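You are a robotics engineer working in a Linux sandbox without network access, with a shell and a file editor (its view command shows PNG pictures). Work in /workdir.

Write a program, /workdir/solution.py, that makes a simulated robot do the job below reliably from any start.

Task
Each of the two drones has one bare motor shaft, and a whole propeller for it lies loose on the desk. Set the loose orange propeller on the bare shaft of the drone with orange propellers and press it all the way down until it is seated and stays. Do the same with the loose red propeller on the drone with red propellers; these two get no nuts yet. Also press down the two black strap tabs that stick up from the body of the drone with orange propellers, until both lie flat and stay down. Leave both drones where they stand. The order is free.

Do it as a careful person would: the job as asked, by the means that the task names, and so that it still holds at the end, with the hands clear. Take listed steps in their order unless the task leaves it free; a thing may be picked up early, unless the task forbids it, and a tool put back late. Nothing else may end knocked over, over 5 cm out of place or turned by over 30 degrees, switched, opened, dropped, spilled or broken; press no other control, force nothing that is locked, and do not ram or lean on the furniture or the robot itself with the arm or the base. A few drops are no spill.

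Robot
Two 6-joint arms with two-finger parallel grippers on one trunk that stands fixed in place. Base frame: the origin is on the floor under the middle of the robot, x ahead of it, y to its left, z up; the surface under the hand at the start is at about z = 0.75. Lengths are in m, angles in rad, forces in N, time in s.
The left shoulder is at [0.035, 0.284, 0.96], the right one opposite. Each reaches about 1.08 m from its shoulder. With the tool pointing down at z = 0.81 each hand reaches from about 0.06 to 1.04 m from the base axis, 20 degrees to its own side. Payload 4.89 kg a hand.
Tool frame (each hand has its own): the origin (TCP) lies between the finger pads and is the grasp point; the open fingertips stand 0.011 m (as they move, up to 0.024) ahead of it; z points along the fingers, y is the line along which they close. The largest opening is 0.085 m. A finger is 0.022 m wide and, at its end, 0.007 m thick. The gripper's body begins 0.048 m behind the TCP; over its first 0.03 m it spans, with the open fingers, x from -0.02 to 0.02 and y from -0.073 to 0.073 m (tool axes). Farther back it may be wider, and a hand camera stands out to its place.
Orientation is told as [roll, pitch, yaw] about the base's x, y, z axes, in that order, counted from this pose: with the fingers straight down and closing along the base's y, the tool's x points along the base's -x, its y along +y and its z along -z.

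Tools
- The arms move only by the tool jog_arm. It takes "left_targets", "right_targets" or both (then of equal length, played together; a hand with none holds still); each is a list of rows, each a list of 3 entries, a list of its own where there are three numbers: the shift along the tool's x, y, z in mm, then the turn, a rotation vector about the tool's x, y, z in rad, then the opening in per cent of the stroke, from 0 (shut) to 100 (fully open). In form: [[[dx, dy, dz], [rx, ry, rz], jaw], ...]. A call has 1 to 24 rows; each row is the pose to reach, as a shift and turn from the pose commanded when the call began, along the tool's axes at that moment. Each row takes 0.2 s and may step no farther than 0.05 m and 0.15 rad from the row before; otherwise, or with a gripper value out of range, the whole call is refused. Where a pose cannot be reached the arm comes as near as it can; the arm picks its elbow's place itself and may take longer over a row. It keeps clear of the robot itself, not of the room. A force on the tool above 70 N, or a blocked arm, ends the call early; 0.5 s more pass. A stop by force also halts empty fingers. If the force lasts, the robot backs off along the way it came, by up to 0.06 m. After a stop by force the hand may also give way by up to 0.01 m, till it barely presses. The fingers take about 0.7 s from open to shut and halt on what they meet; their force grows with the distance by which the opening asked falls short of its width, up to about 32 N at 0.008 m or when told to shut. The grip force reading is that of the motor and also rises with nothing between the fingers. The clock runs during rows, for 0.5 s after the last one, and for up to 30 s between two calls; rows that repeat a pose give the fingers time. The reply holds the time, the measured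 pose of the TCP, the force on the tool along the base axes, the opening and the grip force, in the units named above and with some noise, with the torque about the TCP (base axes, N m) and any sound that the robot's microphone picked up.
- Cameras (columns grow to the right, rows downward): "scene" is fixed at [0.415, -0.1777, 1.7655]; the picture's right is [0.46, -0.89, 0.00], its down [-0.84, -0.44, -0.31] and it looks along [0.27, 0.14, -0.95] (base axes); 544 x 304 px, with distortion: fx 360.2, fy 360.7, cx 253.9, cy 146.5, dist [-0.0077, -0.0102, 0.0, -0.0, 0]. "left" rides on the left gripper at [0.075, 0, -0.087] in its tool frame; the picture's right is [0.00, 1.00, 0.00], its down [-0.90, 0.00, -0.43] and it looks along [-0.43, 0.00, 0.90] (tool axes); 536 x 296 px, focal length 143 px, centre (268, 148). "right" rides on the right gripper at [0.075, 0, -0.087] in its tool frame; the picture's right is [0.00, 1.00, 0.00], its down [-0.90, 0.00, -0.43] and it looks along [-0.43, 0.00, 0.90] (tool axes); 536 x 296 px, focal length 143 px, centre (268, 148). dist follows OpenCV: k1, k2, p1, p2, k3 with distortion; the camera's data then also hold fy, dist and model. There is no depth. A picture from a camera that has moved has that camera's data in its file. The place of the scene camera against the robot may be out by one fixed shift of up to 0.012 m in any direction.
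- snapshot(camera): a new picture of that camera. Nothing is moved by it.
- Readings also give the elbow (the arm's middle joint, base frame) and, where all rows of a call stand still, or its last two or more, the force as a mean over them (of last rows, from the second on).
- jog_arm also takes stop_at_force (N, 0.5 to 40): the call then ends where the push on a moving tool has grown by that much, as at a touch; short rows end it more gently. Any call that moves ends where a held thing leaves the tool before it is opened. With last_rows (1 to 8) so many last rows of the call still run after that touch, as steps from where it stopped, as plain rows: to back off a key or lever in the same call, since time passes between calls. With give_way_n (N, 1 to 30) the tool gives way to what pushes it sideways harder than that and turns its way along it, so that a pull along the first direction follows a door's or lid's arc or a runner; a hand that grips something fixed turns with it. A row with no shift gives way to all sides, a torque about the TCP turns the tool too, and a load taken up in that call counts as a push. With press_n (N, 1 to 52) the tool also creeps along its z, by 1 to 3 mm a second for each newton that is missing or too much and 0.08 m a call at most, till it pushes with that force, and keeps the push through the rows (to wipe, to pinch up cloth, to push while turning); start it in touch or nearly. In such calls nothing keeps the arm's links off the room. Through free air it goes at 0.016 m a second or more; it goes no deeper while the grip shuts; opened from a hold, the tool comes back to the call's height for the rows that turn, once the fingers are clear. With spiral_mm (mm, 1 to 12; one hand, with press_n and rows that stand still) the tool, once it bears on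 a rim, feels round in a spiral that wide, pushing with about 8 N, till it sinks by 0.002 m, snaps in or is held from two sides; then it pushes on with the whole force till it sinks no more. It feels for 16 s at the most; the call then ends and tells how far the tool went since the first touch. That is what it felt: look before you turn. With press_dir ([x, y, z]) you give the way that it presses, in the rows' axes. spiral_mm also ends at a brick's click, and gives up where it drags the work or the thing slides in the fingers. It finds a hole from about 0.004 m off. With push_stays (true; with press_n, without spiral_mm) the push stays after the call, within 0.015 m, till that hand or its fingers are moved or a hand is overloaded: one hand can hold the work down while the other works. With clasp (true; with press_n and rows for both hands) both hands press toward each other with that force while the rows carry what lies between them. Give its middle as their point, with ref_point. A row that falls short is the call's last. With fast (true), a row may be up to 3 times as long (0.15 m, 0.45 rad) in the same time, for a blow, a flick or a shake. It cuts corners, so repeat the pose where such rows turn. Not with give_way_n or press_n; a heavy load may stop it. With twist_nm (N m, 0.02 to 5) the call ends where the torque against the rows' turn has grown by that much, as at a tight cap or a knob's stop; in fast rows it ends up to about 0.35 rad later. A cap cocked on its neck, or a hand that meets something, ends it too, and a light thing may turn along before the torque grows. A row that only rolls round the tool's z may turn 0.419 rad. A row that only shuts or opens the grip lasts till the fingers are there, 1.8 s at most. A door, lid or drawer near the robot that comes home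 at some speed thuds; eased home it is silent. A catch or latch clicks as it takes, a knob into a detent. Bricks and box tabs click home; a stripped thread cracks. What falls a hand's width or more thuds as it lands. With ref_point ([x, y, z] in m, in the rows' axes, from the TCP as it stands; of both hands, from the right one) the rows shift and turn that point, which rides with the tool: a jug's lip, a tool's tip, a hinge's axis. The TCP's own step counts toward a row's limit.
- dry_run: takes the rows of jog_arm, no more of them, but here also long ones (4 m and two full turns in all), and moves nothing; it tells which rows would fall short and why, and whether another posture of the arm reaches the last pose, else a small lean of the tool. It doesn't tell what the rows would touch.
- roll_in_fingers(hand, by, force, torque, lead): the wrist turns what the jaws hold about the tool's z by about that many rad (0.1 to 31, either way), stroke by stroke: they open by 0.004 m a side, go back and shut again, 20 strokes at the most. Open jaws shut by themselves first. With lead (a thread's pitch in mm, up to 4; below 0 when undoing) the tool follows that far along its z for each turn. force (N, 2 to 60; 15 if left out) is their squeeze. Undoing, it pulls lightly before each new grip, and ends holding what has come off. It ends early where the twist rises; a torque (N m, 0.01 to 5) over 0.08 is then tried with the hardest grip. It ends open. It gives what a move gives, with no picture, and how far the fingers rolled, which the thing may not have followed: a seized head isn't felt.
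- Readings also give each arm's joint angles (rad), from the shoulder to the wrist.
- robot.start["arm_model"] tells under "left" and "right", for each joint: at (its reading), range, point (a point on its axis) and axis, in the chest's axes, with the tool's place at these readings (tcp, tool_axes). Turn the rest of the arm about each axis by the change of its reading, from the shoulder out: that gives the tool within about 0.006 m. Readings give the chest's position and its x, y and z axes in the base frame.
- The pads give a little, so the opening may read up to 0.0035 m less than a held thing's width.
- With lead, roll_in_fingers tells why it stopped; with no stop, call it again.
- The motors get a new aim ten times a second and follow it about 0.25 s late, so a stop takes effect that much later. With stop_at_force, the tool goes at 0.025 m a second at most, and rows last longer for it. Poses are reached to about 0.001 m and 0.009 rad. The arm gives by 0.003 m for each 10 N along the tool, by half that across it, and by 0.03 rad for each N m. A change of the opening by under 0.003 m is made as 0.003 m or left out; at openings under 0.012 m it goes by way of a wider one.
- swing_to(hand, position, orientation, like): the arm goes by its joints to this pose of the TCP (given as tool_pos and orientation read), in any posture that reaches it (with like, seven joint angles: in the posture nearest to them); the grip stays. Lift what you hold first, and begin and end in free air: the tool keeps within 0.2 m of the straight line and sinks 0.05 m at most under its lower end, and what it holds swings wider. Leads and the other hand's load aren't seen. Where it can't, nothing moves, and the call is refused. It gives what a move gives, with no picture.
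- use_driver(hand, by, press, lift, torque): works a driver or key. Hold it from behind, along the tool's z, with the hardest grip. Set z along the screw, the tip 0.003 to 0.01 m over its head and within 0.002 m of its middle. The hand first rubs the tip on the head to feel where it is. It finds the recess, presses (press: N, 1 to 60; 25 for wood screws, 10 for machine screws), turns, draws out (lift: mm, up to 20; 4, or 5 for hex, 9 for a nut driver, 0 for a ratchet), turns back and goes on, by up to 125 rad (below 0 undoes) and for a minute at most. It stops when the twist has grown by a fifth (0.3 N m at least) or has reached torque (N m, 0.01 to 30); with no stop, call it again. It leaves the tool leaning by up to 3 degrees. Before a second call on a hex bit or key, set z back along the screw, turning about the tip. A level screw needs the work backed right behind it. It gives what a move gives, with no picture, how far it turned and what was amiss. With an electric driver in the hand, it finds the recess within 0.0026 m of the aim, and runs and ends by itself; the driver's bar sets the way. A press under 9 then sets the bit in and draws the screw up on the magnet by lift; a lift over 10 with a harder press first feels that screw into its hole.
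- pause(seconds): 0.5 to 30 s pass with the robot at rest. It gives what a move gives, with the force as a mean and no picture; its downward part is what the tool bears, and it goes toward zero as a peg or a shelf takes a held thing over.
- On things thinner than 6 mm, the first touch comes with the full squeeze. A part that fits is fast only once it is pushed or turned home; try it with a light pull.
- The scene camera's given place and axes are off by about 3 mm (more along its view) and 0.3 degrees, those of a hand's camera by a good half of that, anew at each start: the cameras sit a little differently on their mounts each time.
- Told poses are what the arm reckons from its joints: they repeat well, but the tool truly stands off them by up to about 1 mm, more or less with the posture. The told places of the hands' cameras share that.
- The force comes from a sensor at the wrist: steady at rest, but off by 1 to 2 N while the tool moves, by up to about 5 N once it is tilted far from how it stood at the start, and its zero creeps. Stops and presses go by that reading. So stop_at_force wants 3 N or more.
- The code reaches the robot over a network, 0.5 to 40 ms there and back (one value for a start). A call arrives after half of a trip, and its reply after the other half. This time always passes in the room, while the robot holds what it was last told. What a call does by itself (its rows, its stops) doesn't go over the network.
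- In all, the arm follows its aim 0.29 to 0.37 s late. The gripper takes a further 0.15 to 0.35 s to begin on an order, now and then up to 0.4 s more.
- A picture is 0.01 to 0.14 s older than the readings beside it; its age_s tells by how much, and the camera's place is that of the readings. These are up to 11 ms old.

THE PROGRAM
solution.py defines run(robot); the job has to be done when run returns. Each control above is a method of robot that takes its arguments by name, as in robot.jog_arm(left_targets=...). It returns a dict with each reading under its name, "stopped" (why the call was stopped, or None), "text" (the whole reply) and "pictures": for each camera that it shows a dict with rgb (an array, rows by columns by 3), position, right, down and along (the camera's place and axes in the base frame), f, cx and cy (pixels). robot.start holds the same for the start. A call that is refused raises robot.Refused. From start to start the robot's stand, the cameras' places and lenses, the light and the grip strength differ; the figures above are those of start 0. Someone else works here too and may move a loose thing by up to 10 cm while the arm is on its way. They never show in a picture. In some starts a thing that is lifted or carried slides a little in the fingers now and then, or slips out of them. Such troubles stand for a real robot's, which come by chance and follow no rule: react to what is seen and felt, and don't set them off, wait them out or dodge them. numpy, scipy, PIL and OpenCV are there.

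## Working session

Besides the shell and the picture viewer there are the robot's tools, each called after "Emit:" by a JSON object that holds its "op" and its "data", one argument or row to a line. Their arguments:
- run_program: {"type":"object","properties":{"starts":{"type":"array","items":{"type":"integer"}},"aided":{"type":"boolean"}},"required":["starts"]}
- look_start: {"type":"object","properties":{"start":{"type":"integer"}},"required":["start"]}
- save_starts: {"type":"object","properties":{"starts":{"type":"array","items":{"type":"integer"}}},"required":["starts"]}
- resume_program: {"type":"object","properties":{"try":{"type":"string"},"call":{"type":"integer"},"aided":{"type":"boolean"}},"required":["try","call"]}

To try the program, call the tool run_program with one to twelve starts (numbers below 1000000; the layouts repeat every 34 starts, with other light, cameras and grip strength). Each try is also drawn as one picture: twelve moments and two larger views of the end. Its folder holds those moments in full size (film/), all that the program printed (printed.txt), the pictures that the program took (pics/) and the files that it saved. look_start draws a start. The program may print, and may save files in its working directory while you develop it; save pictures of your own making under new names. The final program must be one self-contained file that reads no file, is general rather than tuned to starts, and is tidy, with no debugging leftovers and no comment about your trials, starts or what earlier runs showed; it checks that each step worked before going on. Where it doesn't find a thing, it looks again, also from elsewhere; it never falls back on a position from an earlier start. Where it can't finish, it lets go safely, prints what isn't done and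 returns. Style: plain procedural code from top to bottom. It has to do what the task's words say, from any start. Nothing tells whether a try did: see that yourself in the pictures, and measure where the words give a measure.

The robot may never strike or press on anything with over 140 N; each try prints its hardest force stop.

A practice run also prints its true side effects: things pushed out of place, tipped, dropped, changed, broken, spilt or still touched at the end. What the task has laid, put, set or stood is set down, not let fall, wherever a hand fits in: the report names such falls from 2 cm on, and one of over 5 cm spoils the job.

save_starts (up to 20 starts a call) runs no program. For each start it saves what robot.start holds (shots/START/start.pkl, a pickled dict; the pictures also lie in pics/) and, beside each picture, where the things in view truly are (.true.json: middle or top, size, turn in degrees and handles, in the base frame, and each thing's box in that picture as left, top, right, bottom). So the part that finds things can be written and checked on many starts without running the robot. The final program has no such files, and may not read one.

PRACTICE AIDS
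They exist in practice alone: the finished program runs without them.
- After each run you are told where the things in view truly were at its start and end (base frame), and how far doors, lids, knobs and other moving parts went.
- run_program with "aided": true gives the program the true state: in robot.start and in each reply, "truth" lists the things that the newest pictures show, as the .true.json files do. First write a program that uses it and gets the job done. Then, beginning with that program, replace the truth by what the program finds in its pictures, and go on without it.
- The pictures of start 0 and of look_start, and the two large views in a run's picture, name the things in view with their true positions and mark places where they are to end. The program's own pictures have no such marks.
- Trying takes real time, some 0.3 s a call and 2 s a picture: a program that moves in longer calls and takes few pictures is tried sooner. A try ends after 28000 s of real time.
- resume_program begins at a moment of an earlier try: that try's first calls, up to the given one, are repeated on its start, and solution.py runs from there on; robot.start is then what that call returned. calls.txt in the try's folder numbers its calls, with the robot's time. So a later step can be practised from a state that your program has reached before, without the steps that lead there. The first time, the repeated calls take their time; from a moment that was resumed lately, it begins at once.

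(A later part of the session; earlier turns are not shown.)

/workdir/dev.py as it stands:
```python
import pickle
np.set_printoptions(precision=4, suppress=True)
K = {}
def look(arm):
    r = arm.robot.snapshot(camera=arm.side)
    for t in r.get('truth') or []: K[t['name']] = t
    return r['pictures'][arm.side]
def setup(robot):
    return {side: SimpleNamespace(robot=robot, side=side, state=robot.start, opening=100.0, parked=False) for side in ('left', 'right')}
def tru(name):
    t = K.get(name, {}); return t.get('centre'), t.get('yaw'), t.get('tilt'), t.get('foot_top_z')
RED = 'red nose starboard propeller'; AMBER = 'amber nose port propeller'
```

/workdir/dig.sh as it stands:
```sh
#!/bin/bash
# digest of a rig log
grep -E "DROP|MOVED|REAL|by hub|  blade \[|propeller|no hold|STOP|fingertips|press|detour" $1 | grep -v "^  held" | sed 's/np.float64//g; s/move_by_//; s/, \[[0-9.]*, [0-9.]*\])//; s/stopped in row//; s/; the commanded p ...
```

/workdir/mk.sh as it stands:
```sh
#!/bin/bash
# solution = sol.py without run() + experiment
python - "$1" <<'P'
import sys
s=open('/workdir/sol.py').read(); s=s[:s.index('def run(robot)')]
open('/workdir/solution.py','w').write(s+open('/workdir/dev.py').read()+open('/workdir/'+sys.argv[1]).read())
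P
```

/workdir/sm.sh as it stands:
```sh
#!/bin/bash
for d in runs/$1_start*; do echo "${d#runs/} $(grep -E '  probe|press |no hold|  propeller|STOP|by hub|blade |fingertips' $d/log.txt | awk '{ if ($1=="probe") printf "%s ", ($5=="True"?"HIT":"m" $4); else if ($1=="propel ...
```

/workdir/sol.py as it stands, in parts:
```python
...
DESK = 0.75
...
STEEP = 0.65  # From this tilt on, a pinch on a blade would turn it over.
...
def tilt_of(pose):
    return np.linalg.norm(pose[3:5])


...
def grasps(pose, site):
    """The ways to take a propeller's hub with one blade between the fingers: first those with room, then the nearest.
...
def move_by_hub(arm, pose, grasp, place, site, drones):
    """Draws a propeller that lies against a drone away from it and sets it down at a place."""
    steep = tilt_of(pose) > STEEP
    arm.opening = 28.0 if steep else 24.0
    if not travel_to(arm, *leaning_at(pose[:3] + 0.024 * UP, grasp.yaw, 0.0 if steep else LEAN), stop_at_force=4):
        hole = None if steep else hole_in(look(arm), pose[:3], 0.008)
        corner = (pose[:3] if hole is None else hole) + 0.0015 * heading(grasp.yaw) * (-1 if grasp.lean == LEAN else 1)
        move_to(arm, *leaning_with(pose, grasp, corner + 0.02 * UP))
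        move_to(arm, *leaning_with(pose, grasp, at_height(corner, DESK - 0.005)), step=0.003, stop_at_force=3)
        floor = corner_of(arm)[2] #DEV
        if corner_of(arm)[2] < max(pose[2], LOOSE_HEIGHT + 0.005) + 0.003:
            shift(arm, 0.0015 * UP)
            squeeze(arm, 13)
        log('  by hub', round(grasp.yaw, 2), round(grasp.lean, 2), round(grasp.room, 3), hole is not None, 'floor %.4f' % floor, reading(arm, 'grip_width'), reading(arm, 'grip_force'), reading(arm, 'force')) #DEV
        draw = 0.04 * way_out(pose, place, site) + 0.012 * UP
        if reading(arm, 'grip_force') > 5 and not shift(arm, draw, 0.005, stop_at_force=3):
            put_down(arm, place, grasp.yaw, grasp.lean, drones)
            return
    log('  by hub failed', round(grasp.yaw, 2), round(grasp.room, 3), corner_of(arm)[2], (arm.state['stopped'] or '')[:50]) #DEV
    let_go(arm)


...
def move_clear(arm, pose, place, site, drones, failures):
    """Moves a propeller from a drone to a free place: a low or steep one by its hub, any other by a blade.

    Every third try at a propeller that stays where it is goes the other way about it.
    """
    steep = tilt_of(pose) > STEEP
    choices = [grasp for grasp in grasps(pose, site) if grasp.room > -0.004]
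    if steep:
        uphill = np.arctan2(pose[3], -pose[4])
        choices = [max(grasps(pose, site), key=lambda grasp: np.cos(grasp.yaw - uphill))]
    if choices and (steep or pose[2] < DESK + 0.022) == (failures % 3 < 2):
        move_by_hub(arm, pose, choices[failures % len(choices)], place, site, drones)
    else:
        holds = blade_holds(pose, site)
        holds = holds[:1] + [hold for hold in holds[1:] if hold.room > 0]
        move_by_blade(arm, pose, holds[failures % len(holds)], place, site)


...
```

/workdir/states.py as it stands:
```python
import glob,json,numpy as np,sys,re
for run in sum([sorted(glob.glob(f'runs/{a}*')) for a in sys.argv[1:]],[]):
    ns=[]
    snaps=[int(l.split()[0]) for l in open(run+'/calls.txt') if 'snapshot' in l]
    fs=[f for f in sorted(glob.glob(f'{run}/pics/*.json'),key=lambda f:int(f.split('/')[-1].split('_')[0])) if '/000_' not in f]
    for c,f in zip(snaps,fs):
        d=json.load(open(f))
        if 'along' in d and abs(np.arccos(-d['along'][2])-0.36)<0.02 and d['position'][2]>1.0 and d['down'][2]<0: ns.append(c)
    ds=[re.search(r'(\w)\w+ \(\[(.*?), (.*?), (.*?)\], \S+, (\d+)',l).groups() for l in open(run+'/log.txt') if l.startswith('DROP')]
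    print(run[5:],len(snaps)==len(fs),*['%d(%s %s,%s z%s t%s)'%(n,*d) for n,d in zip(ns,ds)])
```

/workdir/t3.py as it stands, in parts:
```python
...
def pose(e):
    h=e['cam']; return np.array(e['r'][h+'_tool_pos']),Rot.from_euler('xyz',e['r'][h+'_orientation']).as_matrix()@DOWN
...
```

Emit:
{"op": "run_program", "data": {
  "starts": [9,10,11,12],
  "aided": true
}}

```text
start 9: the program ran to its end; ended at 911 s after 637 calls; force stops 0; side effects: none; picture: runs/092_start9/film.png
truly, at the start (base frame, m): amber drone nose port motor middle [0.695, -0.155, 0.776], turned to -0.0 degrees (shut 0.0, open 360.0); red drone nose starboard motor middle [0.715, 0.259, 0.776], turned to 0.0 degrees (shut 0.0, open 360.0); amber drone nose strap tab middle [0.789, -0.025, 0.808], turned to 70.0 degrees (shut 0.0, open 70.0); amber drone tail strap tab middle [0.814, -0.151, 0.817], turned to 70.0 degrees (shut 0.0, open 70.0); red drone nose strap tab middle [0.777, 0.197, 0.796], turned to -0.0 degrees (shut 0.0, open 70.0); red drone nose battery strap middle [0.772, 0.172, 0.79], slid to -0.0 (shut -0.003, open 0.003); red-propeller drone middle [0.767, 0.159, 0.777], turned -99.0 degrees; red drone tail battery strap middle [0.812, 0.14, 0.792], slid to -0.0 (shut -0.003, open 0.003); red nose port propeller middle [0.69, 0.069, 0.786], turned -89.0 degrees; red drone tail strap tab middle [0.807, 0.115, 0.797], turned to -0.0 degrees (shut 0.0, open 70.0); red tail starboard propeller middle [0.845, 0.249, 0.786], turned -90.0 degrees; red drone nose port motor middle [0.686, 0.081, 0.775], turned to 0.3 degrees (shut 0.0, open 360.0); red drone power socket middle [0.865, 0.149, 0.807], turned to 8.0 degrees (shut -15.0, open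 45.0); red drone tail starboard motor middle [0.847, 0.237, 0.776], turned to -0.3 degrees (shut 0.0, open 360.0); tied strap bundle middle [0.831, 0.297, 0.77], turned -88.0 degrees; red drone power wires middle [0.854, 0.143, 0.788], turned to -0.0 degrees (shut -10.0, open 10.0)
truly, at the end (base frame, m): amber drone nose port motor middle [0.698, -0.158, 0.776], turned to -8.1 degrees (shut 0.0, open 360.0); red drone nose starboard motor middle [0.712, 0.257, 0.776], turned to -34.3 degrees (shut 0.0, open 360.0); amber drone nose strap tab middle [0.787, -0.023, 0.808], turned to 70.0 degrees (shut 0.0, open 70.0); amber drone tail strap tab middle [0.818, -0.148, 0.817], turned to 70.0 degrees (shut 0.0, open 70.0); drone video goggles middle [0.743, -0.542, 0.801], turned -20.0 degrees; red nose starboard propeller middle [0.714, 0.245, 0.786], turned -44.0 degrees; tied strap bundle middle [0.83, 0.297, 0.77], turned -88.0 degrees; red drone nose strap tab middle [0.775, 0.197, 0.796], turned to -0.0 degrees (shut 0.0, open 70.0); amber nose port propeller middle [0.713, -0.153, 0.788], turned 18.0 degrees; padded pouch middle [0.87, -0.327, 0.77]; red drone nose battery strap middle [0.772, 0.171, 0.79], slid to -0.0001 (shut -0.003, open 0.003); red tail starboard propeller middle [0.842, 0.25, 0.786], turned -87.0 degrees; yellow battery plug middle [0.899, 0.474, 0.754], turned -180.0 degrees; red drone tail starboard motor middle [0.845, 0.238, 0.776], turned to 1.0 degrees (shut 0.0, open 360.0); yellow battery black lead middle [0.893, 0.548, 0.758]; yellow battery red lead middle [0.901, 0.549, 0.762]
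truly, parts that move: amber drone nose port motor turns from 0 (shut) to 360 (open) degrees: -0 at the start, -8.1 to -0 on the way, -8.1 at the end; red drone nose starboard motor turns from 0 (shut) to 360 (open) degrees: 0 at the start, -38.7 to 0.1 on the way, -34.3 at the end; amber drone nose strap tab turns from 0 (shut) to 70 (open) degrees: 70 at the start, 70 to 70 on the way, 70 at the end; amber drone tail strap tab turns from 0 (shut) to 70 (open) degrees: 70 at the start, 70 to 70 on the way, 70 at the end; red drone nose strap tab turns from 0 (shut) to 70 (open) degrees: -0 at the start, -0 to -0 on the way, -0 at the end; red drone nose battery strap slides from -3 (shut) to 3 (open) mm: -0 at the start, -0.1 to -0 on the way, -0.1 at the end; red drone tail battery strap slides from -3 (shut) to 3 (open) mm: -0 at the start, -0 to -0 on the way, 0 at the end; red drone tail strap tab turns from 0 (shut) to 70 (open) degrees: -0 at the start, -0 to -0 on the way, -0 at the end
orange True 0
red True 0

start 10: the program ran to its end; ended at 1212 s after 828 calls; force stops 0; side effects: none; picture: runs/092_start10/film.png
truly, at the start (base frame, m): amber drone nose port motor middle [0.745, -0.205, 0.776], turned to -0.0 degrees (shut 0.0, open 360.0); red drone nose starboard motor middle [0.765, 0.209, 0.776], turned to 0.0 degrees (shut 0.0, open 360.0); amber drone nose strap tab middle [0.839, -0.075, 0.808], turned to 70.0 degrees (shut 0.0, open 70.0); amber drone tail strap tab middle [0.864, -0.201, 0.817], turned to 70.0 degrees (shut 0.0, open 70.0); amber nose port propeller middle [0.75, -0.396, 0.757], turned -90.0 degrees; drone video goggles middle [0.793, -0.592, 0.801], turned -20.0 degrees; amber tail port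 propeller middle [0.868, -0.221, 0.788], turned -90.0 degrees; padded pouch middle [0.92, -0.377, 0.77]; amber drone tail port motor middle [0.877, -0.228, 0.776], turned to -0.0 degrees (shut 0.0, open 360.0); red nose port propeller middle [0.74, 0.019, 0.786], turned -89.0 degrees; red drone nose strap tab middle [0.827, 0.147, 0.796], turned to -0.0 degrees (shut 0.0, open 70.0); amber drone nose battery strap middle [0.831, -0.13, 0.797], slid to -0.0 (shut -0.003, open 0.003); red drone nose port motor middle [0.736, 0.031, 0.775], turned to 0.3 degrees (shut 0.0, open 360.0); red drone nose battery strap middle [0.822, 0.122, 0.79], slid to -0.0 (shut -0.003, open 0.003); amber drone tail battery strap middle [0.873, -0.146, 0.797], slid to -0.0 (shut -0.003, open 0.003); amber-propeller drone middle [0.825, -0.126, 0.777], turned -99.0 degrees
truly, at the end (base frame, m): amber drone nose port motor middle [0.721, -0.25, 0.776], turned to 13.3 degrees (shut 0.0, open 360.0); red drone nose starboard motor middle [0.765, 0.207, 0.776], turned to -6.1 degrees (shut 0.0, open 360.0); amber drone nose strap tab middle [0.803, -0.111, 0.808], turned to 70.0 degrees (shut 0.0, open 70.0); amber drone tail strap tab middle [0.839, -0.235, 0.817], turned to 70.0 degrees (shut 0.0, open 70.0); amber nose port propeller middle [0.732, -0.239, 0.787], turned 42.0 degrees; drone video goggles middle [0.793, -0.592, 0.801], turned -20.0 degrees; red nose starboard propeller middle [0.766, 0.195, 0.786], turned -47.0 degrees; amber tail port propeller middle [0.844, -0.256, 0.788], turned -79.0 degrees; amber drone tail port motor middle [0.855, -0.261, 0.776], turned to 6.2 degrees (shut 0.0, open 360.0); amber drone nose battery strap middle [0.8, -0.167, 0.797], slid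 to -0.0 (shut -0.003, open 0.003); padded pouch middle [0.92, -0.377, 0.77]; amber-propeller drone middle [0.794, -0.163, 0.777], turned -94.0 degrees; amber drone tail battery strap middle [0.843, -0.18, 0.797], slid to -0.0 (shut -0.003, open 0.003); tied strap bundle middle [0.88, 0.249, 0.77], turned -88.0 degrees
truly, parts that move: amber drone nose port motor turns from 0 (shut) to 360 (open) degrees: -0 at the start, -9.4 to 16 on the way, 13.3 at the end; red drone nose starboard motor turns from 0 (shut) to 360 (open) degrees: 0 at the start, -12.5 to 0.9 on the way, -6.1 at the end; amber drone nose strap tab turns from 0 (shut) to 70 (open) degrees: 70 at the start, 70 to 70 on the way, 70 at the end; amber drone tail strap tab turns from 0 (shut) to 70 (open) degrees: 70 at the start, 69.9 to 70 on the way, 70 at the end; amber drone tail port motor turns from 0 (shut) to 360 (open) degrees: -0 at the start, -0 to 6.2 on the way, 6.2 at the end; red drone nose strap tab turns from 0 (shut) to 70 (open) degrees: -0 at the start, -0 to -0 on the way, -0 at the end; amber drone nose battery strap slides from -3 (shut) to 3 (open) mm: -0 at the start, -0 to -0 on the way, -0 at the end; red drone nose port motor turns from 0 (shut) to 360 (open) degrees: 0.3 at the start, -12.1 to 0.5 on the way, -12.1 at the end
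orange False 0
red True 0

start 11: the program ran to its end; ended at 942 s after 681 calls; force stops 0; side effects: none; picture: runs/092_start11/film.png
truly, at the start (base frame, m): amber drone nose port motor middle [0.695, -0.205, 0.776], turned to -0.0 degrees (shut 0.0, open 360.0); red drone nose starboard motor middle [0.715, 0.209, 0.776], turned to 0.0 degrees (shut 0.0, open 360.0); amber drone nose strap tab middle [0.789, -0.075, 0.808], turned to 70.0 degrees (shut 0.0, open 70.0); amber drone tail strap tab middle [0.814, -0.201, 0.817], turned to 70.0 degrees (shut 0.0, open 70.0); red nose port propeller middle [0.69, 0.019, 0.786], turned -89.0 degrees; red drone nose port motor middle [0.686, 0.031, 0.775], turned to 0.3 degrees (shut 0.0, open 360.0); amber nose port propeller middle [0.7, -0.396, 0.757], turned -90.0 degrees; red drone nose strap tab middle [0.777, 0.147, 0.796], turned to -0.0 degrees (shut 0.0, open 70.0); red drone nose battery strap middle [0.772, 0.122, 0.79], slid to -0.0 (shut -0.003, open 0.003); red-propeller drone middle [0.767, 0.109, 0.777], turned -99.0 degrees; amber nose starboard propeller middle [0.727, -0.012, 0.788], turned -90.0 degrees; red drone tail strap tab middle [0.807, 0.065, 0.797], turned to -0.0 degrees (shut 0.0, open 70.0); red drone tail battery strap middle [0.811, 0.09, 0.792], slid to -0.0 (shut -0.003, open 0.003); amber drone nose starboard motor middle [0.723, -0.024, 0.776], turned to -0.1 degrees (shut 0.0, open 360.0); red nose starboard propeller middle [0.713, 0.371, 0.754], turned -90.0 degrees; red tail starboard propeller middle [0.844, 0.199, 0.786], turned -90.0 degrees
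truly, at the end (base frame, m): amber drone nose port motor middle [0.703, -0.21, 0.776], turned to -4.6 degrees (shut 0.0, open 360.0); red drone nose starboard motor middle [0.721, 0.212, 0.775], turned to 5.9 degrees (shut 0.0, open 360.0); amber drone nose strap tab middle [0.786, -0.072, 0.808], turned to 70.0 degrees (shut 0.0, open 70.0); amber drone tail strap tab middle [0.821, -0.196, 0.817], turned to 70.0 degrees (shut 0.0, open 70.0); drone video goggles middle [0.743, -0.592, 0.801], turned -20.0 degrees; amber nose port propeller middle [0.701, -0.226, 0.788], turned -96.0 degrees; red nose starboard propeller middle [0.721, 0.2, 0.785], turned -52.0 degrees; padded pouch middle [0.87, -0.377, 0.77]; tied strap bundle middle [0.831, 0.247, 0.77], turned -88.0 degrees; yellow battery black lead middle [0.893, 0.499, 0.758]; amber tail port propeller middle [0.827, -0.216, 0.788], turned -85.0 degrees; yellow battery red lead middle [0.901, 0.499, 0.762]; yellow battery plug middle [0.899, 0.424, 0.754], turned -180.0 degrees; amber drone tail port motor middle [0.837, -0.222, 0.776], turned to -0.0 degrees (shut 0.0, open 360.0); red drone nose strap tab middle [0.778, 0.146, 0.796], turned to -0.0 degrees (shut 0.0, open 70.0); yellow battery middle [0.895, 0.6, 0.768], turned -90.0 degrees
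truly, parts that move: amber drone nose port motor turns from 0 (shut) to 360 (open) degrees: -0 at the start, -4.6 to -0 on the way, -4.6 at the end; red drone nose starboard motor turns from 0 (shut) to 360 (open) degrees: 0 at the start, 0 to 6 on the way, 5.9 at the end; amber drone nose strap tab turns from 0 (shut) to 70 (open) degrees: 70 at the start, 70 to 70 on the way, 70 at the end; amber drone tail strap tab turns from 0 (shut) to 70 (open) degrees: 70 at the start, 70 to 70 on the way, 70 at the end; red drone nose port motor turns from 0 (shut) to 360 (open) degrees: 0.3 at the start, 0 to 1.5 on the way, 1.5 at the end; red drone nose strap tab turns from 0 (shut) to 70 (open) degrees: -0 at the start, -0 to -0 on the way, -0 at the end; red drone nose battery strap slides from -3 (shut) to 3 (open) mm: -0 at the start, -0 to -0 on the way, -0 at the end; red drone tail strap tab turns from 0 (shut) to 70 (open) degrees: -0 at the start, -0 to -0 on the way, -0 at the end
orange True 0
red True 0

start 12: the program ran to its end; ended at 1349 s after 933 calls; force stops 0; side effects: none; picture: runs/092_start12/film.png
truly, at the start (base frame, m): amber drone nose port motor middle [0.745, -0.255, 0.776], turned to -0.0 degrees (shut 0.0, open 360.0); red drone nose starboard motor middle [0.765, 0.159, 0.776], turned to 0.0 degrees (shut 0.0, open 360.0); amber drone nose strap tab middle [0.839, -0.125, 0.808], turned to 70.0 degrees (shut 0.0, open 70.0); amber drone tail strap tab middle [0.864, -0.251, 0.817], turned to 70.0 degrees (shut 0.0, open 70.0); amber nose port propeller middle [0.75, -0.446, 0.757], turned -90.0 degrees; red nose port propeller middle [0.74, -0.031, 0.786], turned -89.0 degrees; red drone nose port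 motor middle [0.736, -0.019, 0.775], turned to 0.3 degrees (shut 0.0, open 360.0); red drone nose strap tab middle [0.827, 0.097, 0.796], turned to -0.0 degrees (shut 0.0, open 70.0); red drone nose battery strap middle [0.822, 0.072, 0.79], slid to -0.0 (shut -0.003, open 0.003); amber tail port propeller middle [0.868, -0.271, 0.788], turned -90.0 degrees; amber drone nose battery strap middle [0.831, -0.18, 0.797], slid to -0.0 (shut -0.003, open 0.003); red-propeller drone middle [0.817, 0.059, 0.777], turned -99.0 degrees; amber drone tail port motor middle [0.877, -0.278, 0.776], turned to -0.0 degrees (shut 0.0, open 360.0); drone video goggles middle [0.793, -0.642, 0.801], turned -20.0 degrees; amber-propeller drone middle [0.825, -0.176, 0.777], turned -99.0 degrees; amber nose starboard propeller middle [0.777, -0.062, 0.788], turned -90.0 degrees
truly, at the end (base frame, m): amber drone nose port motor middle [0.728, -0.237, 0.776], turned to 4.5 degrees (shut 0.0, open 360.0); red drone nose starboard motor middle [0.768, 0.161, 0.773], turned to -1.6 degrees (shut 0.0, open 360.0); amber drone nose strap tab middle [0.855, -0.137, 0.808], turned to 70.0 degrees (shut 0.0, open 70.0); amber drone tail strap tab middle [0.844, -0.265, 0.817], turned to 70.0 degrees (shut 0.0, open 70.0); drone video goggles middle [0.793, -0.642, 0.801], turned -20.0 degrees; amber nose port propeller middle [0.755, -0.247, 0.763], turned -119.0 degrees; amber tail port propeller middle [0.842, -0.286, 0.788], turned -106.0 degrees; amber drone tail port motor middle [0.849, -0.295, 0.776], turned to 0.0 degrees (shut 0.0, open 360.0); red nose starboard propeller middle [0.767, 0.149, 0.784], turned -53.0 degrees; padded pouch middle [0.92, -0.427, 0.77]; amber drone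 nose battery strap middle [0.831, -0.188, 0.797], slid to 0.0 (shut -0.003, open 0.003); amber drone tail battery strap middle [0.867, -0.215, 0.797], slid to 0.0 (shut -0.003, open 0.003); amber-propeller drone middle [0.827, -0.183, 0.777], turned -115.0 degrees
truly, parts that move: amber drone nose port motor turns from 0 (shut) to 360 (open) degrees: -0 at the start, -0.3 to 4.6 on the way, 4.5 at the end; red drone nose starboard motor turns from 0 (shut) to 360 (open) degrees: 0 at the start, -2.7 to 0 on the way, -1.6 at the end; amber drone nose strap tab turns from 0 (shut) to 70 (open) degrees: 70 at the start, 70 to 70 on the way, 70 at the end; amber drone tail strap tab turns from 0 (shut) to 70 (open) degrees: 70 at the start, 70 to 70 on the way, 70 at the end; red drone nose port motor turns from 0 (shut) to 360 (open) degrees: 0.3 at the start, 0.3 to 5.1 on the way, 5.1 at the end; red drone nose strap tab turns from 0 (shut) to 70 (open) degrees: -0 at the start, -0 to -0 on the way, -0 at the end; red drone nose battery strap slides from -3 (shut) to 3 (open) mm: -0 at the start, -0.1 to -0 on the way, -0.1 at the end; amber drone nose battery strap slides from -3 (shut) to 3 (open) mm: -0 at the start, -0 to -0 on the way, 0 at the end
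orange False 2
red True 0
```

```bash
cd /workdir && grep "drop height" runs/092_start9/log.txt | head -2; for s in 9 10 11 12; do echo == $s; ./dig.sh runs/092_start$s/log.txt | awk '/DROP/||/MOVED/||/by hub [-0-9]/||/blade \[ taken/||/fingertips/||/press/' | cut -c1-100 | sed 's/\[[-0-9. ]*\] *\([0-9.]*\)$/\1/'; done
```

```text
  drop height 0.012638849505622551
  drop height 0.012644554215056392
== 9
DROP (-0.002, 0.018) orange ([0.666, -0.155, 0.76], -98.0, 8
  by hub 2.2 0.89 0.003 True floor 0.7592 0.0132 19.0 
DROP (-0.024, -0.008) orange ([0.664, -0.203, 0.758], -119.0, 3
  by hub -2.34 0.89 0.014 True floor 0.7567 0.0132 19.5 
DROP (-0.017, 0.005) orange ([0.65, -0.128, 0.759], 142.0, 1
  by hub 2.21 0.89 0.008 True floor 0.7580 0.0128 40.4 
DROP (-0.025, -0.011) orange ([0.703, -0.283, 0.757], 133.0, 0
  blade [ taken 0.7786 0.7791 0.0148 18.0
  press 20 corner -15.8 True 0.0136
DROP (-0.029, 0.015) red ([0.725, 0.282, 0.757], -58.0, 1
  by hub 1.63 0.89 0.007 True floor 0.7534 0.0128 16.9 
DROP (-0.022, -0.015) red ([0.68, 0.241, 0.759], -69.0, 0
  by hub -2.74 0.89 0.008 True floor 0.7556 0.0132 16.2 
DROP (-0.003, 0.006) red ([0.687, 0.209, 0.759], -53.0, 8
  by hub 2.78 0.68 0.012 True floor 0.7591 0.012 0.9 
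  by hub -2.4 0.89 0.006 True floor 0.7566 0.0128 16.6 
DROP (-0.018, 0.016) red ([0.74, 0.266, 0.775], -54.0, 36
     hub:766 z 0.791 w 0.0208 STOP ([0.739, 0.267, 0.771], -55.0, 30 MOVED 3
  by hub 0.71 0.68 0.002 False floor 0.7688 0.012 2.4 
     hub:766 z 0.787 w 0.0204 STOP ([0.738, 0.263, 0.769], -59.0, 27 MOVED 4
  by hub 1.72 0.89 -0.001 False floor 0.7639 0.0128 17.2 
  press 20 corner -18.2 True 0.0136
== 10
DROP (-0.008, -0.015) orange ([0.774, -0.209, 0.764], -99.0, 18
  blade [ taken 0.7789 0.7798 0.0099 0.4
  blade [ taken 0.7963 0.7963 0.0109 0.0
  blade [ taken 0.7789 0.7794 0.0104 0.1
  blade [ taken 0.7934 0.7934 0.0109 0.1
  blade [ taken 0.7778 0.7805 0.0091 9.2
  blade [ taken 0.7895 0.7896 0.0073 0.0
     hub:766 z 0.787 w 0.0203 STOP ([0.785, -0.218, 0.76], -10.0, 164 MOVED 6
  by hub -1.52 0.68 -0.003 True floor 0.7637 0.0117 0.0 
  DRONE MOVED 
     hub:766 z 0.786 w 0.0203 STOP ([0.781, -0.222, 0.76], -17.0, 165 MOVED 2
     hub:770 z 0.788 w 0.0109 STOP ([0.773, -0.224, 0.76], -28.0, 166 MOVED 3
  by hub -1.62 0.68 0.0 True floor 0.7628 0.0109 0.0 
  DRONE MOVED 
  blade [ taken 0.7792 0.7797 0.0104 0.5
     hub:766 z 0.784 w 0.0203 STOP ([0.774, -0.226, 0.759], -28.0, 167 MOVED 3
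  by hub -1.81 0.68 -0.0 True floor 0.7614 0.0133 18.1 
DROP (0.0, -0.015) orange ([0.747, -0.18, 0.786], -102.0, 148
  blade [ taken 0.7789 0.7794 0.0151 17.1
     blade:808 z 0.837 w 0.0151  ([0.765, -0.198, 0.82], -91.0, 153 MOVED 2
DROP (-0.016, 0.007) orange ([0.701, -0.199, 0.765], -106.0, 148
  blade [ taken 0.7789 0.7793 0.0143 19.4
DROP (0.003, -0.001) orange ([0.712, -0.156, 0.762], 125.0, 168
  blade [ taken 0.7877 0.7877 0.014 17.5
  press 20 corner -18.1 False 0.0135
  press 30 corner -19.2 False 0.0135
  DRONE MOVED 
     blade:801 z 0.782 w 0.0125  ([0.754, -0.193, 0.786], 11.0, 170 MOVED 2
  blade [ taken 0.7814 0.7819 0.0125 16.5
     blade:808 z 0.793 w 0.0120  ([0.742, -0.208, 0.794], 9.0, 168 MOVED 21
     blade:808 z 0.839 w 0.0104 STOP ([0.74, -0.214, 0.787], 22.0, 180 MOVED 9
  DRONE MOVED 
  fingertips [ 0.0015 -0.0013  0.    ] 0.7888999999999999 0.0081
  press 20 corner -9.6 False 0.0091
  press 30 corner -9.5 False 0.006
  DRONE MOVED 
  fingertips [ 0.0025 -0.002   0.    ] 0.7888999999999999 0.0083
  press 20 corner -9.9 False 0.0044
  press 30 corner -10.2 False 0.0044
  DRONE MOVED 
  fingertips [ 0.0021 -0.0011  0.    ] 0.7881 0.0088
  press 20 corner -11.0 False 0.0057
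  press 30 corner -11.2 False 0.0057
DROP (-0.025, -0.016) red ([0.726, 0.212, 0.76], -69.0, 7
  by hub 2.47 0.68 0.013 False floor 0.7562 0.0135 16.9 
DROP (-0.03, -0.018) red ([0.729, 0.203, 0.759], -82.0, 0
  by hub -2.97 0.89 0.007 True floor 0.7554 0.0127 15.6 
DROP (-0.019, 0.009) red ([0.762, 0.23, 0.776], -75.0, 37
     hub:766 z 0.780 w 0.0203 STOP ([0.758, 0.229, 0.775], -78.0, 36 MOVED 6
  by hub 1.41 0.89 0.002 False floor 0.7600 0.0133 17.8 
  DRONE MOVED 
DROP (-0.017, 0.015) red ([0.765, 0.226, 0.758], -59.0, 3
  by hub 1.62 0.89 0.003 True floor 0.7539 0.0127 15.5 
  press 20 corner -19.5 True 0.0133
== 11
DROP (-0.03, 0.008) orange ([0.66, -0.219, 0.759], -76.0, 1
     hub:766 z 0.788 w 0.0203 STOP ([0.66, -0.219, 0.759], -76.0, 1 MOVED 4
  by hub -2.65 0.68 0.008 True floor 0.7630 0.0112 0.0 
  DRONE MOVED 
  by hub -2.67 0.68 0.008 True floor 0.7575 0.0109 0.4 
  blade [ taken 0.7767 0.7772 0.014 17.3
DROP (-0.012, -0.011) orange ([0.678, -0.23, 0.772], -86.0, 47
     hub:766 z 0.800 w 0.0245 STOP ([0.679, -0.229, 0.771], -87.0, 44 MOVED 4
  by hub 0.18 0.89 -0.005 False floor 0.7760 0.0112 0.0 
  by hub 0.19 0.89 -0.005 False floor 0.7753 0.0136 18.4 
  by hub 2.13 0.89 0.001 True floor 0.7603 0.0133 17.3 
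DROP (-0.012, -0.007) orange ([0.667, -0.212, 0.759], -88.0, 0
  by hub 2.38 0.89 0.009 True floor 0.7587 0.0133 17.1 
DROP (-0.008, 0.005) orange ([0.68, -0.208, 0.768], -85.0, 15
  by hub 2.42 0.89 -0.002 True floor 0.7630 0.0133 16.2 
  press 20 corner -15.6 True 0.0133
DROP (-0.029, 0.01) red ([0.742, 0.246, 0.757], -74.0, 0
  by hub 0.32 0.68 0.018 True floor 0.7544 0.0129 17.1 
DROP (-0.025, 0.014) red ([0.722, 0.228, 0.758], -65.0, 3
  by hub 1.5 0.89 0.0 True floor 0.7550 0.0133 17.6 
DROP (-0.005, 0.003) red ([0.687, 0.184, 0.759], -56.0, 16
     hub:766 z 0.775 w 0.0203 STOP ([0.689, 0.185, 0.759], -57.0, 16 MOVED 2
  by hub -2.52 0.89 0.01 True floor 0.7556 0.0133 18.6 
DROP (-0.014, 0.002) red ([0.683, 0.183, 0.759], -71.0, 15
  by hub -2.79 0.89 0.012 True floor 0.7618 0.0133 16.3 
  press 20 corner -18.3 True 0.0133
== 12
DROP (-0.022, 0.014) orange ([0.72, -0.264, 0.759], -78.0, 0
  by hub 2.55 0.89 -0.002 True floor 0.7550 0.0131 17.6 
DROP (0.003, -0.017) orange ([0.772, -0.251, 0.767], -97.0, 13
  blade [ taken 0.8011 0.8011 0.0276 0.0
     blade:801 z 0.786 w 0.0097  ([0.776, -0.251, 0.765], -98.0, 11 MOVED 7
  blade [ taken 0.7851 0.7857 0.0097 0.1
     blade:810 z 0.786 w 0.0276  ([0.771, -0.249, 0.765], -104.0, 11 MOVED 6
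     blade:801 z 0.785 w 0.0108  ([0.779, -0.256, 0.762], -109.0, 11 MOVED 6
  blade [ taken 0.7843 0.7848 0.0108 0.1
     blade:810 z 0.784 w 0.0276  ([0.775, -0.254, 0.762], -109.0, 11 MOVED 6
     blade:801 z 0.785 w 0.0103  ([0.779, -0.256, 0.762], -108.0, 11 MOVED 6
  blade [ taken 0.7845 0.7849 0.0103 0.1
     blade:810 z 0.784 w 0.0276  ([0.775, -0.254, 0.762], -109.0, 11 MOVED 7
     blade:801 z 0.785 w 0.0103  ([0.778, -0.256, 0.762], -109.0, 11 MOVED 6
  blade [ taken 0.7842 0.7847 0.0103 0.0
     blade:810 z 0.785 w 0.0271  ([0.774, -0.254, 0.762], -110.0, 11 MOVED 8
     blade:801 z 0.785 w 0.0103  ([0.777, -0.256, 0.762], -111.0, 11 MOVED 6
  blade [ taken 0.7843 0.7847 0.0103 0.0
     blade:810 z 0.784 w 0.0271  ([0.773, -0.254, 0.762], -111.0, 11 MOVED 6
     blade:801 z 0.785 w 0.0103  ([0.777, -0.256, 0.762], -110.0, 11 MOVED 7
  blade [ taken 0.7843 0.7847 0.0103 0.0
     blade:810 z 0.785 w 0.0271  ([0.773, -0.254, 0.762], -111.0, 12 MOVED 8
     blade:801 z 0.785 w 0.0099  ([0.776, -0.257, 0.762], -111.0, 11 MOVED 7
  blade [ taken 0.7843 0.7849 0.0099 0.1
     blade:810 z 0.784 w 0.0271  ([0.772, -0.255, 0.762], -112.0, 11 MOVED 7
     blade:801 z 0.785 w 0.0099  ([0.775, -0.257, 0.762], -113.0, 11 MOVED 6
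  blade [ taken 0.7842 0.7847 0.0099 0.1
     blade:810 z 0.785 w 0.0271  ([0.771, -0.255, 0.762], -113.0, 11 MOVED 7
     blade:801 z 0.785 w 0.0103  ([0.775, -0.257, 0.762], -112.0, 11 MOVED 6
  blade [ taken 0.7842 0.7846 0.0103 0.0
     blade:810 z 0.784 w 0.0271  ([0.771, -0.255, 0.762], -112.0, 11 MOVED 8
     blade:801 z 0.785 w 0.0103  ([0.774, -0.257, 0.762], -114.0, 11 MOVED 7
  blade [ taken 0.784 0.7846 0.0103 0.0
     blade:810 z 0.784 w 0.0276  ([0.77, -0.255, 0.762], -114.0, 11 MOVED 7
     blade:801 z 0.785 w 0.0099  ([0.773, -0.257, 0.762], -114.0, 11 MOVED 7
  blade [ taken 0.7847 0.7848 0.0099 0.1
     blade:810 z 0.785 w 0.0271  ([0.769, -0.254, 0.762], -115.0, 11 MOVED 8
     blade:801 z 0.785 w 0.0103  ([0.772, -0.257, 0.762], -115.0, 11 MOVED 6
  blade [ taken 0.7842 0.7846 0.0103 0.0
     blade:810 z 0.784 w 0.0276  ([0.768, -0.255, 0.762], -115.0, 11 MOVED 7
     blade:801 z 0.785 w 0.0103  ([0.771, -0.257, 0.762], -114.0, 11 MOVED 6
  blade [ taken 0.7845 0.785 0.0103 0.0
     blade:810 z 0.784 w 0.0271  ([0.768, -0.255, 0.762], -115.0, 11 MOVED 6
     blade:801 z 0.784 w 0.0103  ([0.771, -0.257, 0.762], -114.0, 11 MOVED 6
  blade [ taken 0.7839 0.7843 0.0103 0.1
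     blade:810 z 0.784 w 0.0276  ([0.767, -0.254, 0.762], -114.0, 12 MOVED 8
     blade:801 z 0.785 w 0.0103  ([0.769, -0.257, 0.762], -115.0, 11 MOVED 6
  blade [ taken 0.7841 0.785 0.0103 0.0
     blade:810 z 0.785 w 0.0276  ([0.765, -0.254, 0.762], -116.0, 11 MOVED 8
  blade [ taken 0.7842 0.7839 0.0103 0.0
     blade:810 z 0.784 w 0.0271  ([0.765, -0.253, 0.763], -116.0, 14 MOVED 4
  blade [ taken 0.7785 0.7792 0.0103 0.7
  blade [ taken 0.7841 0.7841 0.0099 0.0
     blade:810 z 0.784 w 0.0269  ([0.763, -0.252, 0.763], -116.0, 14 MOVED 4
  blade [ taken 0.7785 0.7795 0.0103 1.1
  blade [ taken 0.7787 0.7791 0.0103 1.2
  blade [ taken 0.7786 0.7791 0.0108 0.1
  blade [ taken 0.7784 0.7793 0.0108 1.3
  blade [ taken 0.7786 0.7793 0.0103 1.9
  blade [ taken 0.7783 0.7794 0.0103 1.3
  blade [ taken 0.7784 0.7792 0.0103 0.4
  blade [ taken 0.7785 0.7792 0.0108 0.5
DROP (-0.002, 0.004) red ([0.734, 0.125, 0.759], -54.0, 0
  by hub -2.48 0.89 0.011 True floor 0.7551 0.0129 17.6 
DROP (-0.029, -0.003) red ([0.726, 0.155, 0.759], -80.0, 0
  by hub -2.93 0.89 0.008 True floor 0.7548 0.0131 17.8 
DROP (-0.034, 0.004) red ([0.749, 0.175, 0.777], -59.0, 37
  blade [ taken 0.7766 0.7771 0.0131 18.6
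DROP (-0.009, -0.015) red ([0.727, 0.137, 0.759], -73.0, 0
  by hub -2.81 0.89 0.014 True floor 0.7548 0.0131 18.5 
  press 20 corner -18.0 True 0.0136
```

```bash
cd /workdir && python states.py runs/092_start10 runs/092_start12 | tee -a st.txt; python - <<'P'
s=open('sol.py').read()
old=s[s.index("    steep = tilt_of(pose) > STEEP\n    choices"):s.index("        move_by_hub(arm, pose, choices")]
new='''    ways, steep = grasps(pose, site), tilt_of(pose) > STEEP
    if steep:
        uphill = np.arctan2(pose[3], -pose[4])
        choices = [max(ways, key=lambda grasp: np.cos(grasp.yaw - uphill))]
    else:
        least_room = min(-0.004, max(grasp.room for grasp in ways) - 0.003)
        choices = [grasp for grasp in ways if grasp.room > least_room]
    if (steep or pose[2] < DESK + 0.022) == (failures % 3 < 2):
'''
s=s.replace(old,new)
open('sol.py','w').write(s)
P
grep -m3 -A3 "DROP (-0.008, -0.015)" runs/092_start10/log.txt | cut -c1-120; grep -A8 "DROP (0.003, -0.017)" runs/092_start12/log.txt | grep "drone\|propeller" | cut -c1-120;  grep -A8 "DROP (-0.008, -0.015)" runs/092_start10/log.txt | grep "drone\|propeller" | cut -c1-120; ./mk.sh e207.py
```

```text
DROP (-0.008, -0.015) orange ([0.774, -0.209, 0.764], -99.0, 18, [0.738, 0.79])
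  drone [ 0.8237 -0.1279 -0.1708] [-0.04  1.    0.98  0.98]
  tab nose -21.58876
  tab tail 11.668701
  drone [ 0.8226 -0.1782 -0.1633] [-0.02  0.99  0.99  0.97]
  propeller orange [ 0.77  -0.235  0.773  0.126 -0.185  0.383]
  drone [ 0.8237 -0.1279 -0.1708] [-0.04  1.    0.98  0.98]
  propeller orange [ 0.774 -0.194  0.771  0.195  0.245  0.373]
```

```bash
cd /workdir; ls; cat fin.sh; cat mk.sh; wc -l sol.py; diff sol_v8.py sol.py
```

```text
base.py
before_wrap.py
cand.py
chk48.py
cm.py
col.pkl
col_an.py
col_an2.py
col_collect.py
col_rows.pkl
col_trip.pkl
crop.py
cz.py
dev.py
dig.sh
drags.py
e1.py
e10.py
e11.py
e12.py
e13.py
e14.py
e15.py
e16.py
e2.py
e20.py
e200.py
e201.py
e202.py
e203.py
e204.py
e205.py
e206.py
e207.py
e208.py
e209.py
e21.py
e22.py
e23.py
e24.py
e25.py
e26.py
e3.py
e30.py
e31.py
e32.py
e33.py
e34.py
e35.py
e36.py
e37.py
e38.py
e39.py
e4.py
e40.py
e41.py
e42.py
e43.py
e5.py
e6.py
e7.py
e8.py
e9.py
ed.py
ev0.txt
ev1.txt
evtri.py
evtri2.py
fin.sh
final_v6.py
final_v7.py
final_v8.py
geo.py
hubs.py
idx.py
ikr.py
lean.py
lg.sh
low.png
marg.py
mk.sh
mont.py
pics
plan.py
regress.py
rp.py
runs
see.py
sheet.py
sheet_44.png
sheet_45.png
sheet_46.png
sheet_48.png
sheet_56.png
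sheet_57.png
sheet_58.png
sheet_59.png
sheet_60.png
sheet_multi.png
sheet_rest.png
shots
sm.sh
sol.py
sol_drag.py
sol_v1.py
sol_v2.py
sol_v3.py
sol_v4.py
sol_v5.py
sol_v8.py
sol_v8a.py
sol_v8b.py
sol_v8c.py
sol_v8pre.py
solution.py
st.txt
start0
states.py
stress.py
t.png
t1.py
t10.py
t11.py
t12.py
t13.py
t14.py
t15.py
t16.py
t17.py
t18.py
t2.py
t3.py
t4.py
t5.py
t6.py
t7.py
t8.py
t9.py
t_b.py
t_g.py
triples.pkl
triples.py
truth.py
v.png
v1.py
view
vis.py
#!/bin/bash
grep -v '#DEV' /workdir/sol.py > /workdir/solution.py
python -c "import ast;ast.parse(open('/workdir/solution.py').read())"
#!/bin/bash
# solution = sol.py without run() + experiment
python - "$1" <<'P'
import sys
s=open('/workdir/sol.py').read(); s=s[:s.index('def run(robot)')]
open('/workdir/solution.py','w').write(s+open('/workdir/dev.py').read()+open('/workdir/'+sys.argv[1]).read())
P
910 sol.py
22d21
< MOST_TILT = 0.3  # The hand follows a propeller's tilt up to this angle.
36a36
> STEEP = 0.65  # From this tilt on, a pinch on a blade would turn it over.
749,750c749,751
<     """Like leaning_at, but with a roll as well, for a hand that follows the propeller's tilt."""
<     tilt = Rotation.from_rotvec(np.r_[pose[3:5], 0.0] * MOST_TILT / max(tilt_of(pose), MOST_TILT))
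---
>     """Like leaning_at, but with a roll as well, for a hand that follows the propeller's tilt as far as it may."""
>     most = grasp.lean if tilt_of(pose) > STEEP else 0.3
>     tilt = Rotation.from_rotvec(np.r_[pose[3:5], 0.0] * most / max(tilt_of(pose), most))
758,761c759,763
<     """Draws a propeller that lies low against a drone away from it and sets it down at a place."""
<     arm.opening = 24.0
<     if not travel_to(arm, *leaning_at(pose[:3] + 0.024 * UP, grasp.yaw), stop_at_force=4):
<         hole = hole_in(look(arm), pose[:3], 0.008)
---
>     """Draws a propeller that lies against a drone away from it and sets it down at a place."""
>     steep = tilt_of(pose) > STEEP
>     arm.opening = 28.0 if steep else 24.0
>     if not travel_to(arm, *leaning_at(pose[:3] + 0.024 * UP, grasp.yaw, 0.0 if steep else LEAN), stop_at_force=4):
>         hole = None if steep else hole_in(look(arm), pose[:3], 0.008)
813,816c815,827
<     """Moves a propeller from a drone to a free place: a low one by its hub, a high one by a blade, or else in turn."""
<     roomy = [grasp for grasp in grasps(pose, site) if grasp.room > -0.004]
<     if roomy and (pose[2] < DESK + 0.022) == (failures % 3 < 2):
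<         move_by_hub(arm, pose, roomy[failures % len(roomy)], place, site, drones)
---
>     """Moves a propeller from a drone to a free place: a low or steep one by its hub, any other by a blade.
> 
>     Every third try at a propeller that stays where it is goes the other way about it.
>     """
>     ways, steep = grasps(pose, site), tilt_of(pose) > STEEP
>     if steep:
>         uphill = np.arctan2(pose[3], -pose[4])
>         choices = [max(ways, key=lambda grasp: np.cos(grasp.yaw - uphill))]
>     else:
>         least_room = min(-0.004, max(grasp.room for grasp in ways) - 0.003)
>         choices = [grasp for grasp in ways if grasp.room > least_room]
>     if (steep or pose[2] < DESK + 0.022) == (failures % 3 < 2):
>         move_by_hub(arm, pose, choices[failures % len(choices)], place, site, drones)
```

```bash
cd /workdir; cat states.py; cat sheet.py; cat e207.py; cat dig.sh
```

```text
import glob,json,numpy as np,sys,re
for run in sum([sorted(glob.glob(f'runs/{a}*')) for a in sys.argv[1:]],[]):
    ns=[]
    snaps=[int(l.split()[0]) for l in open(run+'/calls.txt') if 'snapshot' in l]
    fs=[f for f in sorted(glob.glob(f'{run}/pics/*.json'),key=lambda f:int(f.split('/')[-1].split('_')[0])) if '/000_' not in f]
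    for c,f in zip(snaps,fs):
        d=json.load(open(f))
        if 'along' in d and abs(np.arccos(-d['along'][2])-0.36)<0.02 and d['position'][2]>1.0 and d['down'][2]<0: ns.append(c)
    ds=[re.search(r'(\w)\w+ \(\[(.*?), (.*?), (.*?)\], \S+, (\d+)',l).groups() for l in open(run+'/log.txt') if l.startswith('DROP')]
    print(run[5:],len(snaps)==len(fs),*['%d(%s %s,%s z%s t%s)'%(n,*d) for n,d in zip(ns,ds)])
import glob,os,sys
from PIL import Image,ImageDraw
def sheet(d,out,W=200,H=150,cols=8):
    fs=sorted(f for f in glob.glob(f'{d}/pics/*.png') if not os.path.basename(f).startswith('000'))
    rows=(len(fs)+cols-1)//cols
    sh=Image.new('RGB',(cols*W,rows*H))
    for i,f in enumerate(fs):
        im=Image.open(f).convert('RGB').crop((268-120,30,268+120,210)).resize((W,H))
        ImageDraw.Draw(im).text((2,2),os.path.basename(f)[:-4],fill=(255,255,0))
        sh.paste(im,((i%cols)*W,(i//cols)*H))
    sh.save(out)
for a in sys.argv[1:]:
    d=sorted(glob.glob(f'runs/*_start{a}'))[-1]
    sheet(d,f'sheet_{a}.png')
ATTEMPTS = 30
NAME = {'orange': AMBER, 'red': RED}
MOT = {'orange': 'amber drone nose port motor', 'red': 'red drone nose starboard motor'}
class Done(Exception): pass
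CUR = {'watch': False}
def drop(arm, over, yaw, drones, pose, grip, colour):
    d = DROPS.pop(0)
    if d is None:
        put_down(arm, pose, reading(arm, 'orientation')[2], drones); raise Done
    shaft = at_height(over + tool_axes([0, LEAN, yaw]) @ grip, SHAFT_TIP)
    fwd = shaft - pose[:3]; fwd[2] = 0; fwd /= np.linalg.norm(fwd)
    if carry(arm, *peering_at(shaft + d[0] * fwd + d[1] * np.cross(UP, fwd), yaw), drones): log('REAL SLIP')
    set_fingers(arm, 24); rise_to(arm, TRAVEL_HEIGHT)
    look(arm); log('DROP', d, colour, tru(NAME[colour]))
_jog = jog
def jog(arm, shifts, turns=None, **options):
    s = _jog(arm, shifts, turns, **options)
    if CUR['watch']:
        import sys
        f = sys._getframe(1)
        while f.f_code.co_name not in ('lay_flatter', 'move_by_blade', 'move_by_hub', 'move_clear'): f = f.f_back
        if reading(arm, 'tool_pos')[2] < TRAVEL_HEIGHT - 0.005 or CUR['m'] is None:
            look(arm); m = np.array(tru(MOT[CUR['colour']])[0])
            moved = 0 if CUR['m'] is None else 1000 * apart(m, CUR['m']); CUR['m'] = m
            log('     %s:%d z %.3f w %.4f %s' % (f.f_code.co_name, f.f_lineno, reading(arm, 'tool_pos')[2], reading(arm, 'grip_width'), 'STOP' if s else ''), tru(NAME[CUR['colour']]), 'MOVED %.0f' % moved if moved > 1.9 else '')
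    return s
_mc = move_clear
def move_clear(arm, pose, place, site, drones, failures):
    CUR.update(watch=True, m=None, colour=site.colour); log('RESCUE')
    _mc(arm, pose, place, site, drones, failures)
    CUR['watch'] = False
_fd = find_drone
def find_drone(arms, colour, drones):
    old = drones[colour].pose if colour in drones else None
    d = _fd(arms, colour, drones)
    if d and old is not None and (apart(d.pose, old) > 0.004 or abs(d.pose[2] - old[2]) > 0.04): log('  DRONE MOVED', np.round(d.pose - old, 3))
    return d
def run(robot):
    arms = setup(robot); drones = {}
    side = 'left' if robot.start['left_orientation'][1] > 0.5 else 'right'
    colour = 'red' if side == 'left' else 'orange'
    p = np.array(robot.start[side + '_tool_pos'])
    arms['left' if side == 'right' else 'right'].parked = True
    find_drone(arms, colour, drones); find_drone(arms, 'red' if colour == 'orange' else 'orange', drones)
    bare = int(colour == 'red')
    for failures in range(TRIES):
        site = site_of(drones, colour, bare)
        pose = examine_propeller(arm_for(arms, site.motor), site.motor + 0.02 * heading(site.outward), site) if failures == 0 else find_propeller(arms, site, site.motor + 0.16 * heading(site.outward))
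        log('  propeller', colour, None if pose is None else np.round(pose, 3))
        if pose is None: continue
        if is_open(pose, site): break
        strategy(arm_for(arms, site.motor), pose, site.motor + 0.16 * heading(site.outward), site, drones, failures)
        find_drone(arms, colour, drones)
    print(''.join(l[:125].rstrip()+'\n' for l in open('log.txt') if any(k in l for k in ('MOVED','lay_flatter','by hub','  blade [','propeller','STOP'))))
TRIES = 3
def strategy(*a): move_clear(*a)
#!/bin/bash
# digest of a rig log
grep -E "DROP|MOVED|REAL|by hub|  blade \[|propeller|no hold|STOP|fingertips|press|detour" $1 | grep -v "^  held" | sed 's/np.float64//g; s/move_by_//; s/, \[[0-9.]*, [0-9.]*\])//; s/stopped in row//; s/; the commanded pose is now the measured one//' | cut -c1-130
```

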